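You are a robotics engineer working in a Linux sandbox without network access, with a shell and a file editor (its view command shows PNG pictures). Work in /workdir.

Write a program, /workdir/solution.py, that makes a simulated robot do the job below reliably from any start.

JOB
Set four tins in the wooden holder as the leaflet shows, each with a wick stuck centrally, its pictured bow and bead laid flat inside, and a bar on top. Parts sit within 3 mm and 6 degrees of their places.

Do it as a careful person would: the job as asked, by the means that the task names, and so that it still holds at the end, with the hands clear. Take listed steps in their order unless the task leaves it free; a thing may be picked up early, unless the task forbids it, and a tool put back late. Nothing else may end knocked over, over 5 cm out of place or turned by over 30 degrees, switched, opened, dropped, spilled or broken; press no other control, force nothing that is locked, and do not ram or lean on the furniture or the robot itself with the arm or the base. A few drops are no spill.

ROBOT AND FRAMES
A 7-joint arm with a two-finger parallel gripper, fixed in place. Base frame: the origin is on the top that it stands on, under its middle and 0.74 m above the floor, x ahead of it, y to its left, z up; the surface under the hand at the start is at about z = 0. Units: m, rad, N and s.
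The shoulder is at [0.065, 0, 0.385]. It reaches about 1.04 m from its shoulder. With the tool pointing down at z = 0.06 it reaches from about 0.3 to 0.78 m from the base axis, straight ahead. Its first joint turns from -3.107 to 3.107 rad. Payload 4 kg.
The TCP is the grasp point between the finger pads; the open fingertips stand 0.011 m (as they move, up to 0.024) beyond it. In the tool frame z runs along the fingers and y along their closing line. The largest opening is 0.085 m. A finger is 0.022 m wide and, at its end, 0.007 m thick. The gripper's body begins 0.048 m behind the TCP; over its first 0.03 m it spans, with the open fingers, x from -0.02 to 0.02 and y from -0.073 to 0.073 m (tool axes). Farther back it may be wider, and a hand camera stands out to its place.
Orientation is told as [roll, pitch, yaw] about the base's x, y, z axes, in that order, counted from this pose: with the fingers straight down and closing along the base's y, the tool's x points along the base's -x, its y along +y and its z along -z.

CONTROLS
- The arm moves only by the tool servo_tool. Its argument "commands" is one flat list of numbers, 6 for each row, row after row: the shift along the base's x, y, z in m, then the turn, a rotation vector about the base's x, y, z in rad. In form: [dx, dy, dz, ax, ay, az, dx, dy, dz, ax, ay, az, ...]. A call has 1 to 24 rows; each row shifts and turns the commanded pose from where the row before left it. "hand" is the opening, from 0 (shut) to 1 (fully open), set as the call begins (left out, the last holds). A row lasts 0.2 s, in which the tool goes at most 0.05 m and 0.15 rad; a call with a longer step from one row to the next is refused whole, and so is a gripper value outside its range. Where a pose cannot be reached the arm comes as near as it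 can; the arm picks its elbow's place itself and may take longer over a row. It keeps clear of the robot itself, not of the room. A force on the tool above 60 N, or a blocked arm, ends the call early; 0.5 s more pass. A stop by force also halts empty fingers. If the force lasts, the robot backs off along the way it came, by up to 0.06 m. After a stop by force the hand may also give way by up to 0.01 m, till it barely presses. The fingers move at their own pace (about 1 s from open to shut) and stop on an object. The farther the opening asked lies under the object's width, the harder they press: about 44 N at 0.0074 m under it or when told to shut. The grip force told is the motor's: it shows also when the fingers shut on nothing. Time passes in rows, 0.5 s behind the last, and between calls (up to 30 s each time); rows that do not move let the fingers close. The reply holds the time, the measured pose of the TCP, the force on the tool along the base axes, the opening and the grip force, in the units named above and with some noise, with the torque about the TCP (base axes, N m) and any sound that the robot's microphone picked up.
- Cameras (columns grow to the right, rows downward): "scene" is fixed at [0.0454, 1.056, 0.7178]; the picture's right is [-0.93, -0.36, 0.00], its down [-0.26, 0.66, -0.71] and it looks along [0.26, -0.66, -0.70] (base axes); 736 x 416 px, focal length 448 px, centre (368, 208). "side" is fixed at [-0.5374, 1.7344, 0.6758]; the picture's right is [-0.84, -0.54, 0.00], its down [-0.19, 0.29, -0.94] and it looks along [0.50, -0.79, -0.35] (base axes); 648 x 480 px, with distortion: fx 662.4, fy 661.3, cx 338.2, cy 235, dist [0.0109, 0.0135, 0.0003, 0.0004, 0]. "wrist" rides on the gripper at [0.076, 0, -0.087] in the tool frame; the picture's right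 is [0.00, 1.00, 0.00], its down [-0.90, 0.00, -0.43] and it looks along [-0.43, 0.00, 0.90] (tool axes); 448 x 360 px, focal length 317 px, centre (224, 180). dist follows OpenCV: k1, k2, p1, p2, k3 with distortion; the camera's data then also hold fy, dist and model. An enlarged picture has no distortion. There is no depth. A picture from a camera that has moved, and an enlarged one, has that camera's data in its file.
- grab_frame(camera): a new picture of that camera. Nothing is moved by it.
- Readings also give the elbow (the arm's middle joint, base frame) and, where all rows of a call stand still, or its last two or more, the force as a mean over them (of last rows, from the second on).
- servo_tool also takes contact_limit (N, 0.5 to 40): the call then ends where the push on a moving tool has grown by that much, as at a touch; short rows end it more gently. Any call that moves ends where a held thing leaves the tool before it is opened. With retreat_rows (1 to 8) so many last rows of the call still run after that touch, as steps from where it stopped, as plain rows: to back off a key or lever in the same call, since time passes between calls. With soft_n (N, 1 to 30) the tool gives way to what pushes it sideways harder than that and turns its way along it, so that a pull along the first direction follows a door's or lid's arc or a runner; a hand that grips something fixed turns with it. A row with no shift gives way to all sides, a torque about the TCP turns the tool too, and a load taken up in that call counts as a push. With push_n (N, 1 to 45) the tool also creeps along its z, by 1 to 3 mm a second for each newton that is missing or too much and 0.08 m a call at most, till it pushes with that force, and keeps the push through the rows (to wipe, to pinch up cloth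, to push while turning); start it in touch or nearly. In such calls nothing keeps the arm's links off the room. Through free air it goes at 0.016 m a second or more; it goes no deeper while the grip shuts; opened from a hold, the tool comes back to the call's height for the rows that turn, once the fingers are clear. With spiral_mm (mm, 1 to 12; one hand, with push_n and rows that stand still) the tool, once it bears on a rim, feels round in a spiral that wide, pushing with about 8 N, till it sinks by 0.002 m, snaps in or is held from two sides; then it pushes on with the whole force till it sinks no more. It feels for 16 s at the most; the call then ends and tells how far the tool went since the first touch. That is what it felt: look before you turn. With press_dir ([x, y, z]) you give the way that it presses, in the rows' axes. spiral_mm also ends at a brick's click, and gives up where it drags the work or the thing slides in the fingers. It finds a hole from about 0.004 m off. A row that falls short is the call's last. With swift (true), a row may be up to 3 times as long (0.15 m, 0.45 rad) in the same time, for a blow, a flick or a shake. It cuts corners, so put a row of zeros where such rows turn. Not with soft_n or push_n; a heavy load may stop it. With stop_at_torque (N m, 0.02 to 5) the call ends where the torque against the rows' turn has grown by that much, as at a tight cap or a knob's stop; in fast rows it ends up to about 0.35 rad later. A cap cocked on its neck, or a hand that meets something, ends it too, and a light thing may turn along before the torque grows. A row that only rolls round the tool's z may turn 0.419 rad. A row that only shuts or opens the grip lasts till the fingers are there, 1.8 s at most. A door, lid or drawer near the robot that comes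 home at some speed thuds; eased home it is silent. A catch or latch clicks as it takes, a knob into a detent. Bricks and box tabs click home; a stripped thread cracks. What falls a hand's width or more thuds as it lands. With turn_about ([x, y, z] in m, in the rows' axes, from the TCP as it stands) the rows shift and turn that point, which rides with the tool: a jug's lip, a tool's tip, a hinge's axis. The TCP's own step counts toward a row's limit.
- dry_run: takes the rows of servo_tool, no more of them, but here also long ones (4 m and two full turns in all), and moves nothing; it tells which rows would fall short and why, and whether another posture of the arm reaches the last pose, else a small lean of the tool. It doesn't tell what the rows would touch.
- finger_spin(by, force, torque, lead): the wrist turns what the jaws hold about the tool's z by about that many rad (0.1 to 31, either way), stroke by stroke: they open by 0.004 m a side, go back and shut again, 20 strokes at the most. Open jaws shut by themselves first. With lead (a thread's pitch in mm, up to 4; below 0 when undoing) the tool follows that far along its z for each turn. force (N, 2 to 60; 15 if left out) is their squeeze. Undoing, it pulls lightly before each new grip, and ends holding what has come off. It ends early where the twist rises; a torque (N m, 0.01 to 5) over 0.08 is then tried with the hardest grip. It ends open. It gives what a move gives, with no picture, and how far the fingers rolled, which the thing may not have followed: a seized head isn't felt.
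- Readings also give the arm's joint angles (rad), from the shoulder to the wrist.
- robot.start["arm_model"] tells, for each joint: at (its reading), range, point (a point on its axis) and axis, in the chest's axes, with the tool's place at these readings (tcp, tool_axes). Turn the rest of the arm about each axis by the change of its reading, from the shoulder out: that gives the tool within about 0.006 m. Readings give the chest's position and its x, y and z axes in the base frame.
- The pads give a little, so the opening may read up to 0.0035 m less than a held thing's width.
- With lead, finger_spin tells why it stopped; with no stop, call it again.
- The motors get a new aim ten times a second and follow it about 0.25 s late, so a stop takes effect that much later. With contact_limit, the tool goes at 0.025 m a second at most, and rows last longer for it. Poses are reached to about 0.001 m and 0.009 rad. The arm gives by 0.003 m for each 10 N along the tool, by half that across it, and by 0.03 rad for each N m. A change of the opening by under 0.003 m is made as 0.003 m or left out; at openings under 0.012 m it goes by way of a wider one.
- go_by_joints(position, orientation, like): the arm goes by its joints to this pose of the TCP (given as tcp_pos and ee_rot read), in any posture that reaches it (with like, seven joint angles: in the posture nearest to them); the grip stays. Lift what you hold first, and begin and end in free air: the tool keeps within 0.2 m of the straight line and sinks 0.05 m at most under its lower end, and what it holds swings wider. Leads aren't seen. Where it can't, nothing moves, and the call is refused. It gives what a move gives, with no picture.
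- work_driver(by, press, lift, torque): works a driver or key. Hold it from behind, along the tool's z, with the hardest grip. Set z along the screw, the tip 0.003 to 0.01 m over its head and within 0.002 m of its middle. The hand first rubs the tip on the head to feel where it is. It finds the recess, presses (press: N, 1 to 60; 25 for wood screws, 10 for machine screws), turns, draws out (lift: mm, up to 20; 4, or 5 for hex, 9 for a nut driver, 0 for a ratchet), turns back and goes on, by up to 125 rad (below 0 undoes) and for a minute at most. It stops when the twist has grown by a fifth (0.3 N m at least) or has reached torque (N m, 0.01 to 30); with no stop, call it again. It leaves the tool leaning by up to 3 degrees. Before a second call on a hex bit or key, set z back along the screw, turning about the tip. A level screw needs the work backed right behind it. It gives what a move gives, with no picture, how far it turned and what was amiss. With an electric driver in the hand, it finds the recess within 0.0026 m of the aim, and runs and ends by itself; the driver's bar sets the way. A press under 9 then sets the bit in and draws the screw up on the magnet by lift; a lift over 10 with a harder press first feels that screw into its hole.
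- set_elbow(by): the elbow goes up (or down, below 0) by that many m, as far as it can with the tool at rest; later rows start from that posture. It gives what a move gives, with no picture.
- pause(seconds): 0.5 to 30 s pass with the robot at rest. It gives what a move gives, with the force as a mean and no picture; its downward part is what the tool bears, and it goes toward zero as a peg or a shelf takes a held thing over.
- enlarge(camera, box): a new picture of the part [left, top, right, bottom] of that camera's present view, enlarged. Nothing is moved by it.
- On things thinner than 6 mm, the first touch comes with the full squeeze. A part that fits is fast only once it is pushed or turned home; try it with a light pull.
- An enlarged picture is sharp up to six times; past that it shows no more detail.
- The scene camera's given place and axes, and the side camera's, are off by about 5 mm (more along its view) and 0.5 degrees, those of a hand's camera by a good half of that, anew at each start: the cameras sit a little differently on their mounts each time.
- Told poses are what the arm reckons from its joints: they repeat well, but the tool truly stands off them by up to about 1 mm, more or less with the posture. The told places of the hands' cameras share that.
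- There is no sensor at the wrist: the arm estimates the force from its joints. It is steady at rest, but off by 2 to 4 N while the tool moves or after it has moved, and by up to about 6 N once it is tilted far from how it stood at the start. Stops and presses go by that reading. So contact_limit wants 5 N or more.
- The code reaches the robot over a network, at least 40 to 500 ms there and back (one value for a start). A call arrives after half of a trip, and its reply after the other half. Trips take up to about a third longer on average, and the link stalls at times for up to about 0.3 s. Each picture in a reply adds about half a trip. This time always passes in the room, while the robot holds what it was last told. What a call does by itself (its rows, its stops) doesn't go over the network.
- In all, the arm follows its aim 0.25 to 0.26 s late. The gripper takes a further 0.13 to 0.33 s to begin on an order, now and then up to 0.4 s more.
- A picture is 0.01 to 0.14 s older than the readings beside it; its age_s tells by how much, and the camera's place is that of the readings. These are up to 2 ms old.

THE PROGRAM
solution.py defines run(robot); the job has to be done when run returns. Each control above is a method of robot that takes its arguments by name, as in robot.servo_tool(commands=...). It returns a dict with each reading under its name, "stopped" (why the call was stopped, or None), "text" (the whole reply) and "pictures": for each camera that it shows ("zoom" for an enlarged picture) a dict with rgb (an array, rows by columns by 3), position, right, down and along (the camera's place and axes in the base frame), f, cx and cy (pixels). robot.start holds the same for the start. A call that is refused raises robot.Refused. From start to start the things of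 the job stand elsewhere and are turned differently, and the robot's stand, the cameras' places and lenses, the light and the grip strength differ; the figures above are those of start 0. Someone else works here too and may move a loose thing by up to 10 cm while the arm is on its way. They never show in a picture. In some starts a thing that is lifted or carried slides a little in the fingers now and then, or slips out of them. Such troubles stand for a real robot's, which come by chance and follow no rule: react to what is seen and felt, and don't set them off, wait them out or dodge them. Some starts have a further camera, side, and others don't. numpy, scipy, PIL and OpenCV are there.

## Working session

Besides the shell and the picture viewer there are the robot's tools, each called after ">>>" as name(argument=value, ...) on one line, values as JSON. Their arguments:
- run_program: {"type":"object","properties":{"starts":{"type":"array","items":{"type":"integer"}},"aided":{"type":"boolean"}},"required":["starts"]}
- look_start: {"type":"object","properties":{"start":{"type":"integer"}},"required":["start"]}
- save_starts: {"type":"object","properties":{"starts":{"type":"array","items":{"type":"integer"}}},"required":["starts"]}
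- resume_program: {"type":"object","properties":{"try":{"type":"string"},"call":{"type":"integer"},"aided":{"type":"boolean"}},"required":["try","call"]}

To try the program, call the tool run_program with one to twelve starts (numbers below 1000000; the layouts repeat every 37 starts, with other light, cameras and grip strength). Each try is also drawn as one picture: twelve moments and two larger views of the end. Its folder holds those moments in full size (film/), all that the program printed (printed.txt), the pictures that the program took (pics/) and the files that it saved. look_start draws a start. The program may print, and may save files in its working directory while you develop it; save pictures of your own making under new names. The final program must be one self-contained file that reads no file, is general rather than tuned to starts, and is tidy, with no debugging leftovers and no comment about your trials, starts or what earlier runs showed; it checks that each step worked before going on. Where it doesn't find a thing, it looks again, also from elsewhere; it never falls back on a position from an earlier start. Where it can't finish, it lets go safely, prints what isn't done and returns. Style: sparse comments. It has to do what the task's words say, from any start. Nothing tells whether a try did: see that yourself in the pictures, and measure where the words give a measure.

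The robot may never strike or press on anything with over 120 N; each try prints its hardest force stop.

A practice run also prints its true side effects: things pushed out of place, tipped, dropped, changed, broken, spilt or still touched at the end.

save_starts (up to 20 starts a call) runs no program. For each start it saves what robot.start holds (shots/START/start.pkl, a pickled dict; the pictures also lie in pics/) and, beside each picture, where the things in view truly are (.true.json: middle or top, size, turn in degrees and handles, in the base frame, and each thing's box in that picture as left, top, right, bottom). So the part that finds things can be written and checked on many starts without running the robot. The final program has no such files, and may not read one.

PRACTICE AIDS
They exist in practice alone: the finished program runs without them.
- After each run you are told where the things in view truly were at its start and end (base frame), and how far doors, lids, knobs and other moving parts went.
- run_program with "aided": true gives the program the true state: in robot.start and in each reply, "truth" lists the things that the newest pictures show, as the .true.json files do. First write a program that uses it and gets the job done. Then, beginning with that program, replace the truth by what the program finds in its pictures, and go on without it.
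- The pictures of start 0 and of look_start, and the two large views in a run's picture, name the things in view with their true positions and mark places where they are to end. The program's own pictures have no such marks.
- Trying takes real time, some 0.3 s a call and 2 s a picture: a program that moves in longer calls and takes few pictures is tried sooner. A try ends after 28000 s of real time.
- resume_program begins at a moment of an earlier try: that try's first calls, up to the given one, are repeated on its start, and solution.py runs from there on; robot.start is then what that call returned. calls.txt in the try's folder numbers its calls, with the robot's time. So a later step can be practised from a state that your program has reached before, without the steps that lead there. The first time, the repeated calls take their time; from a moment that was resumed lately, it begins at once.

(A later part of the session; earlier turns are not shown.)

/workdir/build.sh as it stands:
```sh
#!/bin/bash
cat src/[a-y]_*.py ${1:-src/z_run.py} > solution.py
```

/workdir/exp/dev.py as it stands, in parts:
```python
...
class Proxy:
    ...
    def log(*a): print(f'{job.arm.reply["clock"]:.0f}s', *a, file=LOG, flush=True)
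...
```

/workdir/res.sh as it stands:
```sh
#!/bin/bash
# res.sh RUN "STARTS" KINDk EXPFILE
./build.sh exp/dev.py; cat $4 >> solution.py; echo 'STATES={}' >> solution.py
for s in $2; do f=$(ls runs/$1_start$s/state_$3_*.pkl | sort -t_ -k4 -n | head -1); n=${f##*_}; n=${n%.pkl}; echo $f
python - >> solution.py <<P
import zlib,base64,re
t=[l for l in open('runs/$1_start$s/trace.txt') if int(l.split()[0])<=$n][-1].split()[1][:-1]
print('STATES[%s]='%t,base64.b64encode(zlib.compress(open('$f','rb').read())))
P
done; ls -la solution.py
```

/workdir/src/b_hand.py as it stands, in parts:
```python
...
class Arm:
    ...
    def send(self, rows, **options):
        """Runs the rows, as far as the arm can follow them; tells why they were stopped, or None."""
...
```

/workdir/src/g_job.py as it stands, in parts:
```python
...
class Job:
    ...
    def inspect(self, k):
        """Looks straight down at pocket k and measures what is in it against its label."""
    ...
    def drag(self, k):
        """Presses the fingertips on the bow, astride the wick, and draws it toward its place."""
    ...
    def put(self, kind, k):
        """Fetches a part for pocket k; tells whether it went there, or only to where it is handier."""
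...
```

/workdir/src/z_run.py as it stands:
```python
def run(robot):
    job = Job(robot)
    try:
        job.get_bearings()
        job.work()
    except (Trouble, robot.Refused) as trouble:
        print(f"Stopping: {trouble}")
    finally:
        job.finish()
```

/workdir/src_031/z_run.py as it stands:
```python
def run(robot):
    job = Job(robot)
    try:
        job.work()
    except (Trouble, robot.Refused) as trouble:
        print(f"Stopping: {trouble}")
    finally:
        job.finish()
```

```bash
cd /workdir && T(){ awk -v a=$2 -v b=$3 '$2+0>=a && $2+0<=b' runs/$1/trace.txt | tr -s ' ' | sed 's/servo //; s/\[ /[/g; s/\. / /g' | cut -c1-170; }; T 077_start16 1070 1092; echo; T 077_start16 1345 1362; SKIP=zz ./cl 077 16 1057 1076 170;  SKIP=zz ./cl 077 16 1349 1370 170; SKIP=zz ./cl 077 16 1438 1450 170
```

```text
613 1072s 5 [0.7 -2.3 -50.7 1.6 -1.1 1.1] -> [311.3 -35 43.9] [4 -2 2534.] q [-0.44 0.92 -0.41 2.48 -1.01 -0.38 0.56] F [1 1 1.] 0.0319 
614 1074s 1 [-0.5 0.1 0.4 0 0 0 ] -> [311.3 -34.9 44 ] [4 -2 2534.] q [-0.44 0.92 -0.41 2.48 -1.01 -0.38 0.56] F [1 1 1.] 0.0319 
615 1075s 1 [-0.5 0.1 0.3 0 0 0 ] -> [310.4 -34.5 45.1] [2 -2 2534.] q [-0.44 0.91 -0.41 2.48 -1.01 -0.38 0.55] F [1 1 1.] 0.0319 
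616 1077s 5 [-0.1 -0.3 -14.4 0 0 0 ] -> [309.7 -35 30.4] [4 -2 2536.] q [-0.46 0.98 -0.43 2.48 -0.96 -0.44 0.51] F [1 -1 2.] 0.0319 
617 1078s 1 [0 0 0 0 0 0.] -> [309.8 -35 30.6] [4 -2 2536.] q [-0.46 0.98 -0.43 2.48 -0.96 -0.44 0.51] F [1 -1 2.] 0.0228 
618 1080s 2 [0 0 0 0 0 0.] -> [309.7 -35 30.6] [4 -2 2536.] q [-0.46 0.98 -0.43 2.48 -0.96 -0.44 0.51] F [1 -1 2.] 0.0228 
619 1082s 3 [0 0 12 0 0 0.] -> [309.9 -35.5 42.2] [2 0 2536.] q [-0.45 0.92 -0.41 2.48 -0.99 -0.39 0.54] F [1 -0 0.] 0.0228 
620 1083s 2 [0 0 30 0 0 0.] -> [309.3 -35.1 72 ] [0 0 2534.] q [-0.37 0.78 -0.31 2.5 -1.1 -0.24 0.64] F [-0 0 -0.] 0.0228 
621 1087s 12 [170.6 111.8 26.6 -1.8 4.1 -178.7] -> [480.4 75.7 98.7] [7 -2 2353.] q [0.65 0.87 0.72 1.94 -0.9 0.7 -0.16] F [0 0 1.] 0.0228 
622 1089s set_e 1 [0 0 0 0 0 0] -> [480.4 76 98.9] [7 -2 2351.] q [0.31 0.76 0.19 1.93 -0.28 0.48 -0.7 ] F [1 0 0.] 0.0228 
625 1092s 2 [-0.2 0.8 1.2 -0 0 10.9] -> [479.8 77.7 99.6] [7 -2 2362.] q [0.31 0.76 0.2 1.93 -0.28 0.49 -0.7 ] F [1 -1 -0.] 0.0228 

765 1345s 1 [0 0 0 0 0 0.] -> [483 75.8 100.1] [2 2 2306.] q [0.04 0.77 -0.2 1.92 0.3 0.48 -1.29] F [2 1 1.] 0.0847 
766 1349s 13 [-6.6 36.8 1.3 -441.9 -162.1 -711.2] -> [476.9 112.4 102.4] [-3 438 1574.] q [0.72 0.89 0.31 1.74 0.22 0.75 -2.24] F [2 -0 0.] 0.0847 
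770 1353s 1 [0 0 0 0 0 0.] -> [477.1 112.9 102.4] [-3 438 1574.] q [0.73 0.89 0.31 1.74 0.22 0.76 -2.24] F [2 -0 0.] 0.0323 
771 1357s 15 [-203.8 -117.3 -10 851.9 229.8 451.9] -> [272.7 -4.4 92.3] [3 -417 2083.] q [-0.73 0.83 -0.45 2.35 0.19 0.36 -0.9 ] F [1 0 1.] 0.0323 
772 1360s set_e 1 [0 0 0 0 0 0] -> [273 -4.5 92.4] [3 -415 2083.] q [-0.56 0.78 -0.22 2.35 -0.28 0.36 -0.4 ] F [2 0 1.] 0.0323 
775 1362s 1 [0 0 0 0 0 0.] -> [273 -4.5 92.4] [3 -415 2083.] q [-0.56 0.78 -0.22 2.35 -0.28 0.36 -0.4 ] F [2 0 1.] 0.0323 
1057s I #85 0 | tin [ 0.53 -0.17] m0.18 t0 | wick [-1.21 -0.25] m0.58 t0 | bow [11.84 0.37] 0.3 m0.94 t0
1057s PLAN 1 bow [ 15.33 -153.18 4. ] yaw 10.0 sc 0.79 cost 0.0 twist -0.48 w 0.032
1069s look #86 bow [ 16.47 -154.74 4. ] yaw 10.4 sc 0.95 d [ 1.14 -1.56] 0.4 TRUE [ 15.37 -154.56 8. ] yaw 10 tilt 0
1349s I #108 1 | tin [-0.12 -0.38] m0.13 t0 | wick [-2.18 -0.48] m0.74 t0 | bow [11.15 -0.45] m0.77 t0
1349s PLAN 2 bow [ -69.42 -153.04 4. ] yaw -15.3 sc 0.83 cost 0.8 direct False lean [21. 12. -0.] twist -0.72 w 0.032
1360s look #109 bow [ -67.24 -155.87 4. ] yaw -14.6 sc 0.91 d [ 2.19 -2.83] 0.7 TRUE [ -68.78 -155.41 8. ] yaw -15 tilt 0
1360s PLAN 2 bow [ -67.24 -155.87 4. ] yaw -14.6 sc 0.91 cost 0.8 direct False lean [21. 12. -0.] twist -0.7 w 0.032
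1364s look #110 bow [ -67.05 -156. 4. ] yaw -14.6 sc 0.90 d [ 0.19 -0.13] -0.1 TRUE [ -68.78 -155.41 8. ] yaw -15 tilt 0
1438s I #115 2 | tin [-0.13 -0.29] m0.11 t0 | wick [-2.49 0.11] m0.83 t0 | bow [11.56 -0.24] 0.2 m0.89 t0
1438s PLAN 3 bow [ -27.09 -153.21 4. ] yaw 20.1 sc 0.82 cost 0.27 direct False lean [ 3. 7. -0.] twist -0.34 w 0.032
1447s look #116 bow [ -25.85 -154.79 4. ] yaw 20.0 sc 0.89 d [ 1.25 -1.58] -0.1 
```

```bash
cd /workdir && cat > t9.py <<'EOF'
import cv2,numpy as np,glob,sys
fs=sorted(glob.glob('runs/077_start16/film/*.png'))[1:5]
ims=[cv2.imread(f) for f in fs]; print(ims[0].shape)
cv2.imwrite('pics/m.png',np.vstack([np.hstack(ims[:2]),np.hstack(ims[2:])]))
EOF
python t9.py;  SKIP='glide|STOP|INSP' ./cl 077 16 160 800 150 | grep -E "PLAN|look #[0-9]+ (bow|wick \[[^]]* 0\. |tin \[[^]]* 0\. )" | cut -c1-130
```

```text
(400, 640, 3)
162s PLAN 0 tin [ 98.39 203.09 0. ] yaw 45.1 sc 0.86 cost 0.0 twist -0.0 w 0.072
184s look #0 tin [ 99.45 202.45 0. ] yaw 45.1 sc 1.00 d [ 1.06 -0.64] 0.0 TRUE [ 98.17 201.97 13. ] yaw 106 tilt 0
220s PLAN 1 tin [-44.03 187.39 0. ] yaw 45.1 sc 0.88 cost 0.0 twist 0.03 w 0.072
231s look #4 tin [-42.95 187.25 0. ] yaw 45.1 sc 1.00 d [ 1.08 -0.14] 0.0 TRUE [-44.64 186.16 13. ] yaw 125 tilt 0
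287s PLAN 2 tin [-109.09 283.92 0. ] yaw 45.1 sc 0.95 cost 0.0 twist -0.12 w 0.072
295s look #12 tin [-109.02 283.91 0. ] yaw 45.1 sc 1.00 d [ 0.07 -0.02] 0.0 TRUE [-110.58 282.92 13. ] yaw -63 tilt 0
330s PLAN 3 tin [-177.25 -30.58 0. ] yaw 45.1 sc 0.93 cost 0.0 twist 0.06 w 0.072
338s look #16 tin [-176.92 -29.74 0. ] yaw 45.1 sc 1.00 d [0.33 0.84] 0.0 TRUE [-178.6 -31.87 13. ] yaw 22 tilt 0
374s PLAN 0 wick [124.26 -17.87 0. ] yaw 45.1 ax [-0.01 0. 1. ] sc 0.96 cost 0.0 twist 0.05 w 0.018
450s PLAN 1 wick [ 118.39 -142.86 0. ] yaw 45.1 ax [ 0. -0. 1.] sc 0.94 cost 0.0 twist 0.04 w 0.018
561s PLAN 2 wick [ 86.45 -306.11 0. ] yaw 45.1 ax [-0.01 0.02 1. ] sc 0.92 cost 0.0 twist -0.01 w 0.018
679s PLAN 3 wick [ -60.18 -111.93 0. ] yaw 45.1 ax [-0.01 -0. 1. ] sc 0.74 cost 0.33 direct False lean [-3. 10. 0.] twist 0.06 w 0
716s PLAN 3 wick [-220. 60. 0.] yaw 75.1 ax [0. 0. 1.] sc 0.88 cost 0.0 twist -0.07 w 0.018
774s PLAN 0 bow [ 57.06 -152.98 4. ] yaw -0.0 sc 0.84 cost 0.0 twist -0.57 w 0.032
788s look #65 bow [ 57.89 -154.43 4. ] yaw 0.2 sc 0.93 d [ 0.83 -1.44] 0.2 TRUE [ 57.08 -153.78 8. ] yaw 0 tilt 0
```

View /workdir/pics/m.png

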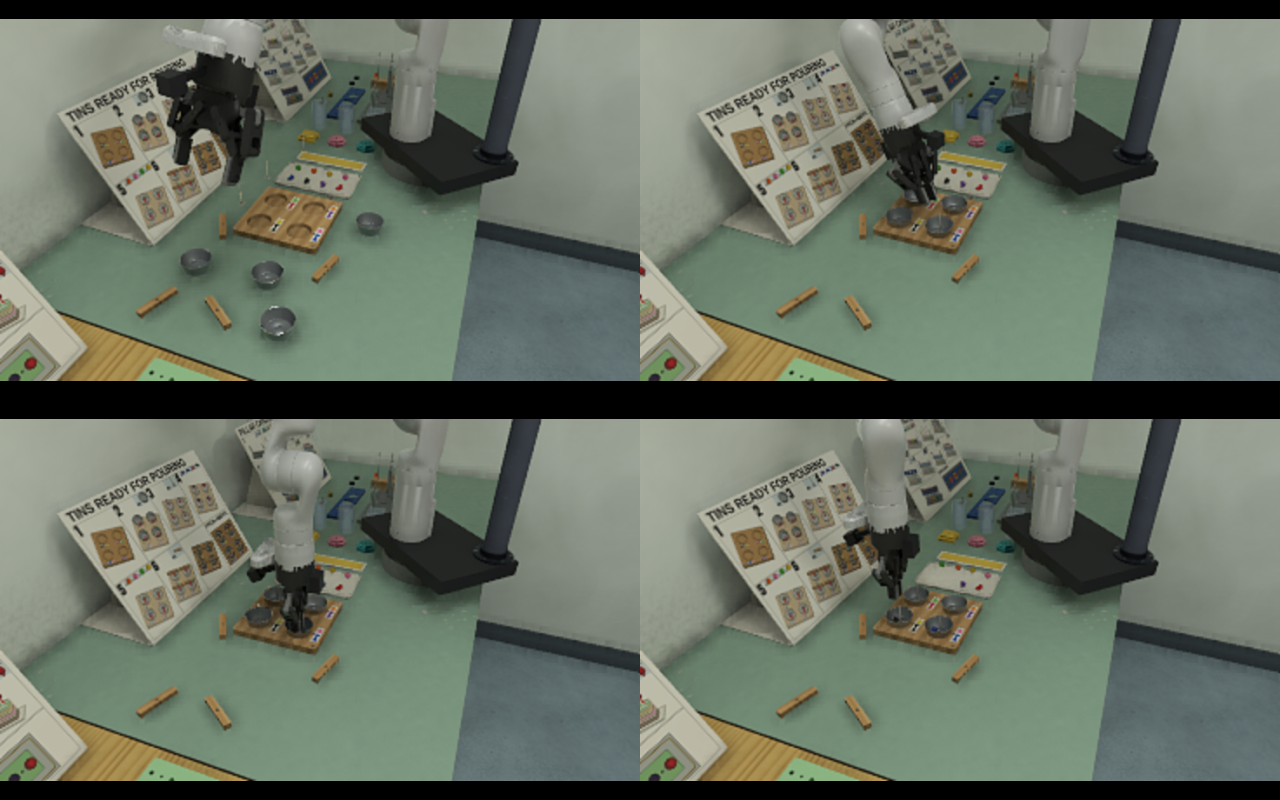

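```bash
cd /workdir && ls runs/077_start16/pics | sed 's/[0-9]*_//' | sort | uniq -c; T(){ awk -v a=$2 -v b=$3 '$2+0>=a && $2+0<=b' runs/$1/trace.txt | tr -s ' ' | sed 's/servo //; s/\[ /[/g; s/\. / /g' | cut -c1-170; }; T 077_start16 1057 1070; T 077_start16 1093 1345 | awk '$4>=8 || $3!~/^[0-9]/ || $3>=8' | head -40; SKIP='glide|feel|STOP' ./cl 077 15 1500 2300 150 | grep -B3 -A3 "not where" | head -20
```

```text
      1 scene.json
      1 scene.png
      1 side.json
      1 side.png
      8 wrist.json
      8 wrist.png
   1107 zoom.json
   1107 zoom.png
605 1057s 10 [9.2 -20.9 0.4 345.9 285 -305.1] -> [428 118.9 101.5] [-4 445 -1049.] q [-0.25 0.88 -0.38 1.89 -0.16 0.63 2.2 ] F [1 2 0.] 0.0851 
609 1062s 1 [0 0 0 0 0 0.] -> [428 118.9 101.5] [-4 443 -1049.] q [-0.25 0.88 -0.38 1.89 -0.16 0.63 2.2 ] F [1 2 0.] 0.0319 
610 1067s 24 [-112.4 -146 -5.6 -663.2 293.2 -2501.6] -> [314.4 -27.3 95.5] [-7 -15 2649.] q [-0.08 0.65 0.07 2.48 -1.11 0.06 0.74] F [1 2 1.] 0.0319 
611 1069s 4 [-5 -5.7 -0.3 -17.2 -8.8 -117.7] -> [309.6 -32.5 95.4] [2 0 2534.] q [-0.17 0.65 -0.04 2.5 -1.17 -0.03 0.7 ] F [2 0 1.] 0.0319 
626 1093s 1 [0.2 -0.4 0.3 0 0 0 ] -> [480.6 75.9 100.7] [7 -2 2360.] q [0.31 0.76 0.2 1.92 -0.28 0.49 -0.7 ] F [0 0 0.] 0.0228 
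627 1095s 1 [-0.2 0.5 -0.3 0 0 0 ] -> [479.9 77.7 99.6] [9 -2 2362.] q [0.32 0.76 0.2 1.93 -0.28 0.49 -0.7 ] F [2 -1 0.] 0.0228 
628 1096s 1 [0.2 -0.4 0.3 0 0 0 ] -> [480.7 76 100.9] [7 -1 2360.] q [0.31 0.76 0.2 1.92 -0.28 0.49 -0.7 ] F [1 -0 -2.] 0.0228 
629 1098s 4 [-0.5 0.8 -38.8 0.7 0.7 1.9] -> [479.6 77.5 61.3] [0 3 2370.] q [0.29 0.84 0.15 1.94 -0.3 0.38 -0.67] F [0 0 2.] 0.0228 
630 1099s 1 [0.3 -0.3 0.4 0 0 0 ] -> [480.2 77.1 62.5] [0 3 2370.] q [0.29 0.84 0.15 1.94 -0.3 0.38 -0.67] F [1 1 1.] 0.0228 
631 1102s 7 [0 -0.3 -18.4 0 0 0 ] -> [480.4 77.5 43.6] [0 3 2370.] q [0.28 0.89 0.14 1.93 -0.31 0.34 -0.66] F [-0 1 2.] 0.0228 
632 1103s 1 [0 0 0 0 0 0.] -> [480.2 77.4 43.7] [0 3 2370.] q [0.28 0.89 0.14 1.93 -0.31 0.34 -0.66] F [0 1 1.] 0.0251 
633 1104s 1 [0 0 0 0 0 0.] -> [480.2 77.5 43.7] [0 3 2370.] q [0.28 0.89 0.14 1.93 -0.31 0.34 -0.66] F [0 1 1.] 0.0251 
634 1106s 1 [0 0 0 0 0 0.] -> [480.2 77.4 43.6] [4 -5 2370.] q [0.27 0.89 0.13 1.92 -0.31 0.35 -0.66] F [1 1 1.] 0.0152 
635 1108s 6 [0 0 65 0 0 0.] -> [480.4 77.3 109 ] [2 -5 2370.] q [0.31 0.74 0.19 1.93 -0.28 0.51 -0.69] F [0 0 0.] 0.0152 
636 1110s 1 [0 0 0 0 0 0.] -> [479.7 77.5 108.7] [0 2 2370.] q [0.32 0.74 0.2 1.94 -0.28 0.5 -0.7 ] F [0 1 -0.] 0.0851 
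637 1114s 13 [-3.3 35.1 -7.3 -442.7 -174.1 -773.5] -> [477.6 112.6 101.4] [0 445 1565.] q [1 1.02 0.78 1.74 -0.35 0.79 -1.75] F [2 -1 1.] 0.0851 
638 1117s set_e 1 [0 0 0 0 0 0] -> [477.4 112.1 101.4] [0 445 1565.] q [0.68 0.89 0.23 1.73 0.29 0.78 -2.32] F [2 -0 0.] 0.0851 
641 1121s 1 [0 0 0 0 0 0.] -> [476.9 112.2 101.3] [0 445 1565.] q [0.68 0.89 0.23 1.73 0.29 0.78 -2.32] F [2 -0 0.] 0.0103 
642 1124s 13 [5.7 -35.7 -4.5 445.7 183.1 820.6] -> [482.4 76.6 97.4] [2 -2 2410.] q [-0.01 0.79 -0.28 1.91 0.42 0.5 -1.29] F [0 -1 1.] 0.0103 
643 1126s 5 [0.1 0.9 -52.6 0.2 -2.8 3.1] -> [482.4 77.5 43.8] [2 -3 2421.] q [0.04 0.91 -0.2 1.91 0.45 0.37 -1.31] F [-0 1 2.] 0.0103 
644 1128s 1 [0.1 0 0.5 0 0 0 ] -> [482.1 77.5 44.7] [2 -3 2421.] q [0.04 0.9 -0.21 1.91 0.45 0.38 -1.31] F [2 1 1.] 0.0103 
645 1129s 1 [0.1 -0.7 0 0 0 0 ] -> [483.3 77.1 44.6] [2 -3 2419.] q [0.04 0.91 -0.21 1.91 0.45 0.38 -1.31] F [0 -0 1.] 0.0103 
646 1130s 3 [0 0 -8 0 0 0.] -> [483.1 76.9 42.1] [3 -3 2419.] q [0.04 0.91 -0.2 1.91 0.45 0.37 -1.31] F [0 0 3.] 0.0103 stopped in row 3: the force on the tool changed by
647 1132s 2 [0 0 -5.5 0 0 0 ] -> [483.2 77 42 ] [3 -3 2419.] q [0.04 0.91 -0.2 1.91 0.45 0.37 -1.31] F [1 1 2.] 0.0103 stopped in row 2: the force on the tool changed by 
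648 1133s 1 [0 0 -0.9 0 0 0 ] -> [483.2 77 41.9] [3 -3 2421.] q [0.04 0.91 -0.2 1.91 0.45 0.37 -1.31] F [0 0 4.] 0.0103 
649 1136s 10 [0.1 -1.2 0 0 0 0 ] -> [483.1 76.8 42 ] [2 -3 2421.] q [0.04 0.91 -0.2 1.91 0.45 0.37 -1.31] F [1 2 4.] 0.0103 
650 1137s 2 [0 -0.2 0 0 0 0 ] -> [483.1 76.8 42 ] [2 -3 2421.] q [0.04 0.91 -0.2 1.91 0.45 0.37 -1.31] F [1 2 4.] 0.0103 
651 1139s 2 [0 -0.2 0 0 0 0 ] -> [483.1 76.8 42 ] [2 -3 2421.] q [0.04 0.91 -0.2 1.91 0.45 0.37 -1.31] F [1 2 4.] 0.0103 
652 1140s 2 [0 -0.2 0 0 0 0 ] -> [482.7 75.4 42.4] [0 -2 2421.] q [0.04 0.91 -0.2 1.91 0.45 0.37 -1.3 ] F [1 2 3.] 0.0103 
653 1142s 4 [0 0 60 0 0 0.] -> [482.5 75.2 101.2] [-2 0 2419.] q [-0.01 0.78 -0.26 1.92 0.39 0.5 -1.26] F [0 1 0.] 0.0103 
654 1144s 1 [0 0 0 0 0 0.] -> [482.5 74.9 100.9] [0 -2 2419.] q [-0.01 0.78 -0.27 1.92 0.39 0.5 -1.25] F [0 -0 0.] 0.0847 
655 1148s 13 [-6.1 37.7 0.5 -446.5 -186.6 -820.4] -> [476.4 112.7 102.5] [-4 443 1569.] q [0.7 0.89 0.26 1.74 0.27 0.77 -2.3 ] F [3 -1 1.] 0.0847 
658 1151s 1 [0 0 0 0 0 0.] -> [476.4 112.7 102.5] [-4 441 1569.] q [0.7 0.89 0.26 1.74 0.27 0.77 -2.3 ] F [3 -1 1.] 0.0661 
659 1157s 24 [2.2 -34 -14.8 436.6 514.3 2279.8] -> [479.3 78.8 87.5] [2 7 -2359.] q [-0.2 0.88 -0.57 1.92 0.84 0.59 -0.16] F [2 1 0.] 0.0661 
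660 1158s 1 [0 0 0 0 0 0.] -> [479.3 78.9 87.6] [2 7 -2359.] q [-0.2 0.88 -0.57 1.92 0.84 0.59 -0.16] F [2 1 -0.] 0.0661 
661 1161s set_e 1 [0 0 0 0 0 0] -> [478.5 79.2 87.9] [2 9 -2359.] q [0.06 0.79 -0.18 1.94 0.3 0.43 0.33] F [2 0 0.] 0.0661 
662 1163s 5 [0.1 -0.5 -45.2 -4.9 7.8 1 ] -> [478.3 78.2 42.2] [4 -4 -2360.] q [0.1 0.9 -0.13 1.93 0.32 0.34 0.3 ] F [0 1 1.] 0.0661 
663 1164s 1 [0.1 0.3 0.2 0 0 0 ] -> [479 79.4 42.6] [4 -2 -2360.] q [0.1 0.9 -0.13 1.93 0.32 0.34 0.3 ] F [-1 1 0.] 0.0661 
664 1165s 1 [-0.2 -0.3 0 0 0 0 ] -> [478.2 78.2 43.4] [4 -2 -2360.] q [0.1 0.89 -0.13 1.93 0.32 0.34 0.3 ] F [1 0 1.] 0.0661 
665 1166s 1 [0.2 0.3 -0.4 0 0 0 ] -> [478.4 78.4 42.3] [4 -2 -2360.] q [0.1 0.9 -0.13 1.93 0.32 0.34 0.3 ] F [2 -0 0.] 0.0661 
667 1168s 1 [0 0 0 0 0 0.] -> [478.7 78.7 42.6] [4 -2 -2360.] q [0.1 0.9 -0.13 1.93 0.32 0.34 0.3 ] F [1 -1 1.] 0.0574 
668 1170s 2 [0 0 0 0 0 0.] -> [478.7 78.7 42.6] [4 -2 -2360.] q [0.1 0.9 -0.13 1.93 0.32 0.34 0.3 ] F [1 -0 1.] 0.0574 
670 1172s 1 [0 0 0 0 0 0.] -> [478.7 78.7 42.6] [4 -2 -2360.] q [0.1 0.9 -0.13 1.93 0.32 0.34 0.3 ] F [1 -1 0.] 0.0657 
671 1173s 1 [0 0 0 0 0 0.] -> [478.7 78.7 42.6] [4 -2 -2360.] q [0.1 0.9 -0.13 1.93 0.32 0.34 0.3 ] F [1 -0 1.] 0.0657 
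```

```bash
cd /workdir && cat > exp/spy.py <<'EOF'
def experiment(job, log):
    robot=job.robot; arm=job.arm; send=arm.send; last=[None]
    def spy(rows,**o):
        r=send(rows,**o)
        T=robot.r.grab_frame(camera='scene')['truth']; T=T.get('things',[]) if isinstance(T,dict) else T
        now={t['name']:(t['centre'],t['tilt']) for t in T if 'bead' in t['name'] or 'red' in t['name']}
        if last[0] and any(k in last[0] and now[k]!=last[0][k] for k in now): log('W moved',robot.n,arm.pose.p*1000,now)
        last[0]={**(last[0] or {}),**now}
        return r
    arm.send=spy
    job.put('bow',1); job.inspect(1); job.drag(1)
    log(last[0])
EOF
./res.sh 077 "16" bow1 exp/spy.py
```

```text
runs/077_start16/state_bow1_607.pkl
-rw-r--r-- 1 agent agent 615671 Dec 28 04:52 solution.py
```

```bash
cd /workdir && ls && wc -l src/* && cat build.sh res.sh && cat exp/dev.py
```

```text
an1.py
an2.py
an3.py
an4.py
an5.py
base.py
build.sh
cl
e0.npy
ed.py
exp
last
lg
lib.py
mk4.sh
off.py
pics
res.sh
runs
shots
solution.py
src
src_031
src_bak_042
src_bak_065
src_bak_071
start0
t1.py
t2.py
t7.py
t8.py
t9.py
t_b.py
t_b4.py
t_bore.py
t_bore2.py
t_tin.py
t_tin2.py
t_w.py
t_wall.py
tl.py
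tools.py
tr
turn_bars4.pkl
vv.py
   109 src/a_head.py
   233 src/b_hand.py
   180 src/c_view.py
   574 src/d_find.py
   199 src/e_world.py
   163 src/f_grips.py
   902 src/g_job.py
     9 src/z_run.py
  2369 total
#!/bin/bash
cat src/[a-y]_*.py ${1:-src/z_run.py} > solution.py
#!/bin/bash
# res.sh RUN "STARTS" KINDk EXPFILE
./build.sh exp/dev.py; cat $4 >> solution.py; echo 'STATES={}' >> solution.py
for s in $2; do f=$(ls runs/$1_start$s/state_$3_*.pkl | sort -t_ -k4 -n | head -1); n=${f##*_}; n=${n%.pkl}; echo $f
python - >> solution.py <<P
import zlib,base64,re
t=[l for l in open('runs/$1_start$s/trace.txt') if int(l.split()[0])<=$n][-1].split()[1][:-1]
print('STATES[%s]='%t,base64.b64encode(zlib.compress(open('$f','rb').read())))
P
done; ls -la solution.py
import time, pickle
np.set_printoptions(suppress=True, linewidth=200, precision=2)
class PK(pickle.Pickler):
    def persistent_id(self,o):
        if isinstance(o,type) and globals().get(o.__name__) is o: return o.__name__
class UP_(pickle.Unpickler):
    def persistent_load(self,name): return globals()[name]
import builtins
class Proxy:
    def __init__(s,r): s.r,s.n,s.truth=r,0,None
    def __getattr__(s,k):
        f=getattr(s.r,k)
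        if k in('start','Refused'): return f
        def g(**kw):
            s.n+=1; rep=f(**kw)
            if k not in('enlarge','grab_frame','dry_run'):
                c=np.reshape(kw.get('commands',[0]*6),(-1,6))
                builtins.print(s.n,f"{rep['clock']:.0f}s",k[:5],len(c),np.round(c.sum(0)*1000,1),'->',np.round(np.array(rep['tcp_pos'])*1000,1),np.round(np.array(rep['ee_rot'])*1000),'q',np.round(rep['joint angles'],2),'F',np.round(rep['wrist_force']),rep['finger_gap'],(rep['stopped'] or '')[:60],file=TRACE,flush=True)
            if rep.get('truth') and k in('enlarge','grab_frame'): s.truth=rep['truth']
            return rep
        return g
def run(robot):
    global TRACE; TRACE=open('trace.txt','w')
    robot=Proxy(robot)
    if 'STATES' in globals():
        globals()['STATE']=STATES[min(STATES,key=lambda t:abs(t-robot.r.start['clock']))]
        robot.start=dict(robot.r.start,pictures={'wrist':dict(rgb=np.zeros((360,448,3)),f=316.9,cx=224.,cy=180.)})
    job = Job(robot); t0=time.time(); LOG=open('log.txt','w'); VIEWS=[]
    def log(*a): print(f'{job.arm.reply["clock"]:.0f}s', *a, file=LOG, flush=True)
    def loc(p):
        h=job.world.holder
        return f'{p.kind} {np.append(h.into(p.foot),p.foot[2])*1000} yaw {np.degrees(wrap(p.yaw-h.yaw)):.1f}'+(f' ax {p.axis}' if p.kind=='wick' else '')+f' sc {p.score:.2f}'
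    def hook(obj,name,after):
        f=getattr(obj,name)
        def g(*a,**k):
            r=f(*a,**k); after(r,*a,**k); return r
        setattr(obj,name,g)
    hook(job,'take_stock',lambda r,v:(log('STOCK',round(time.time()-t0),*['\n    '+loc(p) for p in job.world.parts if not p.placed]),pickle.dump(([(x.rgb.clip(0,255).astype(np.uint8),x.told,x.f,x.centre,x.gap) for x in v],job.mount,job.holder.origin,job.holder.yaw),open(f'survey{job.surveys}.pkl','wb'))))
    hook(job,'apply',lambda r,m,h,v:log('mount',m*1000,h.origin*1000,np.degrees(h.yaw)))
    hook(job,'plan',lambda r,ps,k:log('PLAN',k,loc(r[0]),'cost',round(r[1].cost,2),'direct',r[1].direct,'rights',r[1].rights,'lean',np.degrees(r[1].pose.tilt).round(),'twist',round(r[1].pose.twist,2),'w',r[1].wide))
    n=[0]
    def true(p):
        T=robot.truth; T=T.get('things',[]) if isinstance(T,dict) else T or []
        T=[t for t in T if p.kind==t['name'].split()[-1]]
        if not T: return ''
        t=min(T,key=lambda t:apart(t['centre'],p.middle)); h=job.world.holder
        if apart(t['centre'],p.middle)>0.03: return ''
        return f"TRUE {np.append(h.into(np.array(t['centre'])),t['centre'][2])*1000} yaw {np.degrees(wrap(np.radians(t['yaw']+90)-h.yaw)):.0f} tilt {t['tilt']}"
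    def seen(r,p,**k): log('  look #%d'%n[0],loc(r),'d',np.round(job.world.holder.into(r.foot)-job.world.holder.into(p.foot),5)*1000,round(np.degrees(wrap(r.yaw-p.yaw)),1),true(r))
    step=job.step; job.true=true
    def dumped(kind,k):
        PK(open(f'state_{kind}{k}_{robot.n}.pkl','wb')).dump({a:getattr(job,a) for a in('mount','world','done','holder','ghosts','surveys','play')}); step(kind,k)
    job.step=dumped
    hook(job,'look_at',seen)
    def keep(r,*a): VIEWS.append((r.rgb.astype(np.uint8),r.told,r.f,r.centre,r.gap)); n[0]=len(VIEWS)-1
    hook(job,'close_up',keep)
    hook(job,'feel',lambda r,by:log('  feel',by*1000,r,'z',round(job.arm.pose.p[2]*1000,1),'F',job.arm.force))
    hook(job,'take',lambda r,*a:log('  took gap',job.arm.gap,job.arm.reply['grip_force'],'q',np.round(job.arm.reply['joint angles'],1)))
    hook(job,'lifts_tin',lambda r,k:log('  lifts',r))
    hook(job.arm,'glide',lambda r,g,w:log('  glide left',round((g.p-job.arm.pose.p)@w*1000,2)))
    def insp(r,k):
        f=Frame(job.world.pocket(k),job.holder.yaw)
        log('INSPECT #%d'%n[0],k,*[f"| {p.kind} {f.into(p.foot)*1000} {np.degrees(job.twist_off(p)):.1f} m{job.misfit(p,k):.2f} s{p.score:.2f}"+(' t'+true(p).split()[-1] if true(p) else '') for p in job.contents(k)])
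    hook(job,'inspect',insp)
    hook(job.arm,'unwind',lambda r:log('  UNFLIP',job.arm.reply['joint angles']))
    hook(job,'roll',lambda r,b,by:log('  W roll',r,by*1000,true(b)[-9:]))
    hook(job,'stand_up',lambda r,b:log('  W stood',b.flat,true(b)[-9:]))
    hook(job,'withdraw',lambda r,k,*a:log('  W withdraw',k,a))
    hook(job,'examine',lambda r,p:log('  W examined',loc(p),'flat',p.flat,p.axis,true(p)))
    hook(job,'centre',lambda r,k:log('  W centred',k))
    hook(job,'park',lambda r:log('  parked'))
    hook(job.arm,'note',lambda r,rep:r and log('  STOP',r[:150],'gap',rep['finger_gap']))
    hook(job.arm,'can_follow',lambda r,p:r or log('  dry run says no'))
    globals()['print']=lambda *a,**k:(builtins.print(*a,**k), k.get('file') or builtins.print('!!',*a,file=LOG,flush=True))
    try:
        if 'STATE' in globals():
            import io,zlib,base64
            job.__dict__.update(UP_(io.BytesIO(zlib.decompress(base64.b64decode(STATE)))).load())
            job.world.wall=getattr(job.world,"wall",0.408); job.arm.level=job.mount[6]; job.arm.note(job.arm.reply); job.arm.rest(1)
            experiment(job,log)
        else: job.get_bearings(); job.work()
    except (Trouble, robot.Refused) as trouble:
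        print(f"Stopping: {trouble}")
    finally:
        job.finish()
        job.holder and pickle.dump((VIEWS,job.mount,job.holder.origin,job.holder.yaw),open('views.pkl','wb'))
        print('real',round(time.time()-t0))
```

```bash
cd /workdir && cat src/a_head.py src/b_hand.py
```

```text
"""Sets four candle tins in their holder, each with a wick, a bow, a bead and a bar."""
import itertools
from collections import Counter
from dataclasses import dataclass, field, replace
from functools import cached_property, partial

import cv2
import numpy as np
from scipy import ndimage
from scipy.optimize import least_squares, minimize
from scipy.spatial import cKDTree
from scipy.spatial.transform import Rotation

UP = np.array([0.0, 0.0, 1.0])

# Sizes in metres. The holder's x runs from a label to its pocket, its y along the bars.
HOLDER_LOW, HOLDER_HIGH, HOLDER_TOP = np.array([-0.099, -0.0885]), np.array([0.0885, 0.0885]), 0.014
POCKETS = np.array([[-0.046, 0.043], [0.046, 0.043], [0.046, -0.043], [-0.046, -0.043]])
POCKET_R, POCKET_FLOOR = 0.026, 0.006
LABELS, LABEL_HALF = POCKETS + [-0.041, 0.0], np.array([0.0076, 0.024])
DISCS, SYMBOLS = LABELS + [0.0, -0.0134], LABELS + [0.0, 0.0091]
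TIN_R, TIN_FOOT_R, TIN_H, TIN_FLOOR, FLOOR_R = 0.029, 0.023, 0.026, 0.002, 0.0221
WICK_H, TAB_R, STEM_R = 0.054, 0.0075, 0.00115
BAR_HALF, BAR_H = np.array([0.038, 0.007]), 0.011
BEAD_R, BEAD_MID, BEAD_H, BORE_R = 0.0074, 0.007, 0.014, 0.0009
BOW_HALF, BOW_H = np.array([0.0065, 0.0115]), 0.008


class Trouble(Exception):
    """A step did not work out."""


def unit(angle):
    return np.array([np.cos(angle), np.sin(angle), 0.0])


def normal(v):
    return v / (np.linalg.norm(v, axis=-1, keepdims=True) + 1e-12)


def wrap(angle):
    return (angle + np.pi) % (2 * np.pi) - np.pi


def heading(v):
    return np.arctan2(v[1], v[0])


def turn(rotvec):
    return Rotation.from_rotvec(rotvec).as_matrix()


def at_height(p, z):
    return np.array([p[0], p[1], z])


def apart(a, b):
    return float(np.hypot(a[0] - b[0], a[1] - b[1]))


def ring(radius, z, n=36):
    a = np.arange(n) * 2 * np.pi / n
    return np.column_stack([radius * np.cos(a), radius * np.sin(a), np.full(n, z)])


def corners(low, high):
    return np.array(list(itertools.product(*zip(low, high))), float)


def lattice(low, high, step):
    axes = [np.linspace(a, b, int(np.ceil((b - a) / step)) + 1) for a, b in zip(low, high)]
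    return np.stack(np.meshgrid(*axes), -1).reshape(-1, len(axes))


@dataclass
class Frame:
    """A place and a heading on the bench."""
    origin: np.ndarray
    yaw: float = 0.0

    def out(self, local, z=0.0):
        local = np.asarray(local, float)
        return (at_height(self.origin, z) + local[..., :1] * unit(self.yaw)
                + local[..., 1:2] * unit(self.yaw + np.pi / 2))

    def into(self, points):
        d = np.asarray(points)[..., :2] - self.origin[:2]
        return np.stack([d @ unit(self.yaw)[:2], d @ unit(self.yaw + np.pi / 2)[:2]], -1)


class Grid:
    """A square raster about the origin of a frame; columns follow its x and rows its y."""

    def __init__(self, frame, half, step):
        self.frame, self.step, self.mid = frame, step, int(round(half / step))
        axis = np.arange(-self.mid, self.mid + 1) * step
        self.local = np.stack(np.meshgrid(axis, axis), -1)
        self.shape = self.local.shape[:2]

    def points(self, z):
        return self.frame.out(self.local, z)

    def place(self, col, row, z=0.0):
        return self.frame.out((np.array([col, row]) - self.mid) * self.step, z)

    def cell(self, points):
        return self.frame.into(points) / self.step + self.mid


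# ---------------------------------------------------------------- the hand and the arm

CAMERA_AT, CAMERA_TILT = np.array([0.076, 0.0, -0.0857]), 0.445
CAMERA_AXES = np.array([[0, 1, 0], [-np.cos(CAMERA_TILT), 0, -np.sin(CAMERA_TILT)],
                        [-np.sin(CAMERA_TILT), 0, np.cos(CAMERA_TILT)]])
SHOULDER, WRIST_TO_TCP, WRIST_R = np.array([0.06, 0.0, 0.385]), 0.3095, 0.065
FULL_GAP, PAD_HALF = 0.085, 0.011


@dataclass
class Pose:
    """The TCP and the tool's axes (columns: camera side, closing line, fingers)."""
    p: np.ndarray
    axes: np.ndarray

    def out(self, local):
        return self.p + np.asarray(local) @ self.axes.T

    def into(self, points):
        return (np.asarray(points) - self.p) @ self.axes

    def moved(self, shift):
        return Pose(self.p + shift, self.axes)

    def above(self, z):
        return self.moved(max(0.0, z - self.p[2]) * UP)

    def backed(self, distance):
        return self.moved(-distance * self.axes[:, 2])

    @property
    def wrist(self):
        return self.p - WRIST_TO_TCP * self.axes[:, 2] - SHOULDER

    @property
    def tilt(self):
        axis = np.cross(UP, -self.axes[:, 2])
        return axis / max(np.linalg.norm(axis), 1e-9) * np.arccos(np.clip(-self.axes[2, 2], -1, 1))

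    @property
    def twist(self):
        """How far the camera is turned from pointing away from the robot."""
        return wrap(heading(turn(-self.tilt) @ self.axes[:, 0]) - heading(self.wrist))


def tool_axes(side, lean=0.0, toward=0.0):
    """The camera to the heading `side`, the top of the hand leaning to the heading `toward`."""
    upright = np.column_stack([unit(side), unit(side - np.pi / 2), -UP])
    return turn(lean * np.cross(UP, unit(toward))) @ upright


def tip_reach(gap):
    """How far the fingertips stand beyond the TCP."""
    return np.sqrt(0.0575 ** 2 - (gap / 2 - 0.0055) ** 2) - 0.033


def finger_boxes(gap):
    tip, y = tip_reach(gap), gap / 2
    one = [((-PAD_HALF, y, tip - 0.04), (PAD_HALF, y + 0.0075, tip)),
           ((-0.008, y, tip - 0.03), (0.008, y + 0.0135, tip - 0.008)),
           ((-0.0195, 0.9 * y, tip - 0.06), (0.0195, y + 0.03, tip - 0.032))]
    other = [((low[0], -high[1], low[2]), (high[0], -low[1], high[2])) for low, high in one]
    return one + other


def body_boxes(gap):
    half = 0.058 + 0.18 * gap
    return [((-0.022, -half, -0.085), (0.022, half, -0.045)),
            ((-0.046, -0.046, -0.35), (0.046, 0.046, -0.07)),
            ((0.03, -0.025, -0.125), (0.105, 0.025, -0.068)),
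            ((0.03, -0.047, -0.21), (0.085, 0.047, -0.15)),
            ((-0.065, -0.025, -0.135), (-0.03, 0.025, -0.078))]


def lowest(pose, boxes):
    return min(pose.out(corners(low, high))[:, 2].min() for low, high in boxes)


def camera_pose(target, distance, side, slant):
    """The pose from which the camera looks at a target; with slant 0 it looks straight down."""
    axes = tool_axes(side, CAMERA_TILT + slant, side + np.pi)
    return Pose(target - axes @ (distance * CAMERA_AXES[2] + CAMERA_AT), axes)


def arm_slopes(pose):
    """How far the upper arm and the forearm lean from upright, with the elbow up."""
    upper, fore, span = 0.4207, 0.3144, np.linalg.norm(pose.wrist)
    at_shoulder, at_wrist = (np.arccos(np.clip((a ** 2 + span ** 2 - b ** 2) / (2 * a * span), -1, 1))
                             for a, b in ((upper, fore), (fore, upper)))
    return np.arccos(pose.wrist[2] / span) + np.array([-at_shoulder, at_wrist])


def wrist_bend(pose):
    """The fingers' direction along the forearm, below it and beside it."""
    slope, out = arm_slopes(pose)[1], unit(heading(pose.wrist))
    forearm, beside = np.sin(slope) * out + np.cos(slope) * UP, np.cross(UP, out)
    return np.array([forearm, np.cross(beside, forearm), beside]) @ pose.axes[:, 2]


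def within_reach(pose):
    wrist = pose.wrist
    return (np.linalg.norm(wrist) < 0.725 and np.hypot(*wrist[:2]) > 0.252 and abs(pose.twist) < 2.75
            and wrist_bend(pose)[0] > np.cos(1.95))


def sweep(start, twist, goal, steps=1):
    """Poses from start to goal that go round the robot and spare the last joint its stop, so many to a row."""
    a, b = start.wrist, goal.wrist
    swing = wrap(heading(b) - heading(a))
    size = max(np.linalg.norm(goal.p - start.p) / 0.035, np.linalg.norm(b - a) / 0.04, abs(swing) / 0.1,
               np.hypot(goal.twist - twist + swing, np.linalg.norm(goal.tilt - start.tilt)) / 0.12)
    poses = []
    for s in np.linspace(0, 1, steps * (int(size) + 1) + 1)[1:]:
        bearing = heading(a) + s * swing
        axes = turn(start.tilt + s * (goal.tilt - start.tilt)) @ tool_axes(bearing + twist + s * (goal.twist - twist))
        out = (1 - s) * np.hypot(*a[:2]) + s * np.hypot(*b[:2])
        p = SHOULDER + out * unit(bearing) + WRIST_TO_TCP * axes[:, 2]
        poses.append(Pose(at_height(p, start.p[2] + s * (goal.p[2] - start.p[2])), axes))
    return poses


def line(start, goal, step=0.03):
    spin = Rotation.from_matrix(goal.axes @ start.axes.T).as_rotvec()
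    n = int(max(np.linalg.norm(goal.p - start.p) / step, np.linalg.norm(spin) / 0.12)) + 1
    return [Pose(start.p + (goal.p - start.p) * k / n, turn(spin * k / n) @ start.axes) for k in range(1, n + 1)]


def rows_of(start, poses):
    rows = []
    for a, b in zip([start] + poses, poses):
        for c in line(a, b, 0.048):
            rows.append([*(c.p - a.p), *Rotation.from_matrix(c.axes @ a.axes.T).as_rotvec()])
            a = c
    return rows


class Arm:
    def __init__(self, robot):
        self.robot, self.level = robot, 0.0
        self.note(robot.start)

    def note(self, reply):
        self.reply, self.gap = reply, reply["finger_gap"]
        axes = Rotation.from_euler("xyz", reply["ee_rot"]).as_matrix() @ np.diag([-1.0, 1.0, -1.0])
        self.pose = Pose(np.array(reply["tcp_pos"]) - self.level * UP, axes)
        self.force = np.array(reply["wrist_force"], float)
        return reply["stopped"]

    @property
    def twist(self):
        q = self.reply["joint angles"]
        wound = q[6] + q[4] * np.cos(q[5])
        return wound + wrap(self.pose.twist - wound)

    def send(self, rows, **options):
        """Runs the rows, as far as the arm can follow them; tells why they were stopped, or None."""
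        for batch in (np.array(rows[k:k + 24], float) for k in range(0, len(rows), 24)):
            goal = self.pose.p + batch[:, :3].sum(0)
            stopped = self.note(self.robot.servo_tool(commands=batch.ravel().tolist(), **options))
            if stopped or np.linalg.norm(goal - self.pose.p) > 0.02:
                return stopped
        return None

    def at(self, goal, distance, angle):
        return np.linalg.norm(self.pose.p - goal.p) < distance and np.linalg.norm(self.pose.axes - goal.axes) < 1.41 * angle

    def follow(self, poses, **options):
        return self.send(rows_of(self.pose, poses) + [[0.0] * 6], **options)

    def shift(self, by, step=0.02, **options):
        n = int(np.linalg.norm(by) / step) + 1
        return self.send([[*(np.asarray(by) / n), 0.0, 0.0, 0.0]] * n, **options)

    def rest(self, rows=2):
        return self.send([[0.0] * 6] * rows)

    def open_to(self, gap):
        return self.send([[0.0] * 6], hand=float(np.clip(gap / FULL_GAP, 0, 1)))

    def settle(self, goal):
        """Works off what is left between the TCP and its goal."""
        for _ in range(3):
            miss = goal.p - self.pose.p
            if np.linalg.norm(miss) < 0.0007:
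                break
            stopped = self.shift(0.5 * miss)
            if stopped:
                return stopped
        return None

    def glide(self, goal, way):
        """Creeps up to a goal along a level way: the joints stick and jump, least so when they go on slowly."""
        by = (goal.p - self.pose.p) @ way
        for _ in range(8):
            stopped = by > 0 and self.shift(by * way, 0.00012)
            if stopped or (goal.p - self.pose.p) @ way < 0.00033:
                return stopped
            by = 0.0002
        return None

    def wound(self, roll=1.3):
        """Whether the upper arm or the forearm has rolled over, so that joints come near their stops."""
        q = self.reply["joint angles"]
        return q[1] < 0 or abs(q[2]) > roll or abs(q[4]) > 1.9

    def unwind(self):
        """Rolls the arm back into its plain posture; the tool swings out a little and returns to its pose."""
        (upper, fore), (along, below, _) = arm_slopes(self.pose), wrist_bend(self.pose)
        like = [heading(self.pose.wrist), upper, 0.0, fore - upper, 0.0, np.arctan2(below, along), wrap(self.twist)]
        try:
            return self.note(self.robot.go_by_joints(position=list(self.reply["tcp_pos"]), orientation=list(self.reply["ee_rot"]),
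                                                     like=[float(x) for x in like]))
        except self.robot.Refused:
            return None

    def raise_elbow(self):
        aside = (np.array(self.reply["elbow"]) - SHOULDER) @ unit(heading(self.pose.wrist) + np.pi / 2)
        if abs(aside) > 0.1:
            try:
                self.note(self.robot.set_elbow(by=0.1))
            except self.robot.Refused:
                pass

    def can_follow(self, poses):
        keep = sorted(set(np.linspace(0, len(poses) - 1, 12).round().astype(int)))
        poses = [self.pose] + [poses[k] for k in keep]
        rows = [[*(b.p - a.p), *Rotation.from_matrix(b.axes @ a.axes.T).as_rotvec()] for a, b in zip(poses, poses[1:])]
        try:
            return "fall short" not in self.robot.dry_run(commands=[float(x) for row in rows for x in row])["text"]
        except self.robot.Refused:
            return False
```

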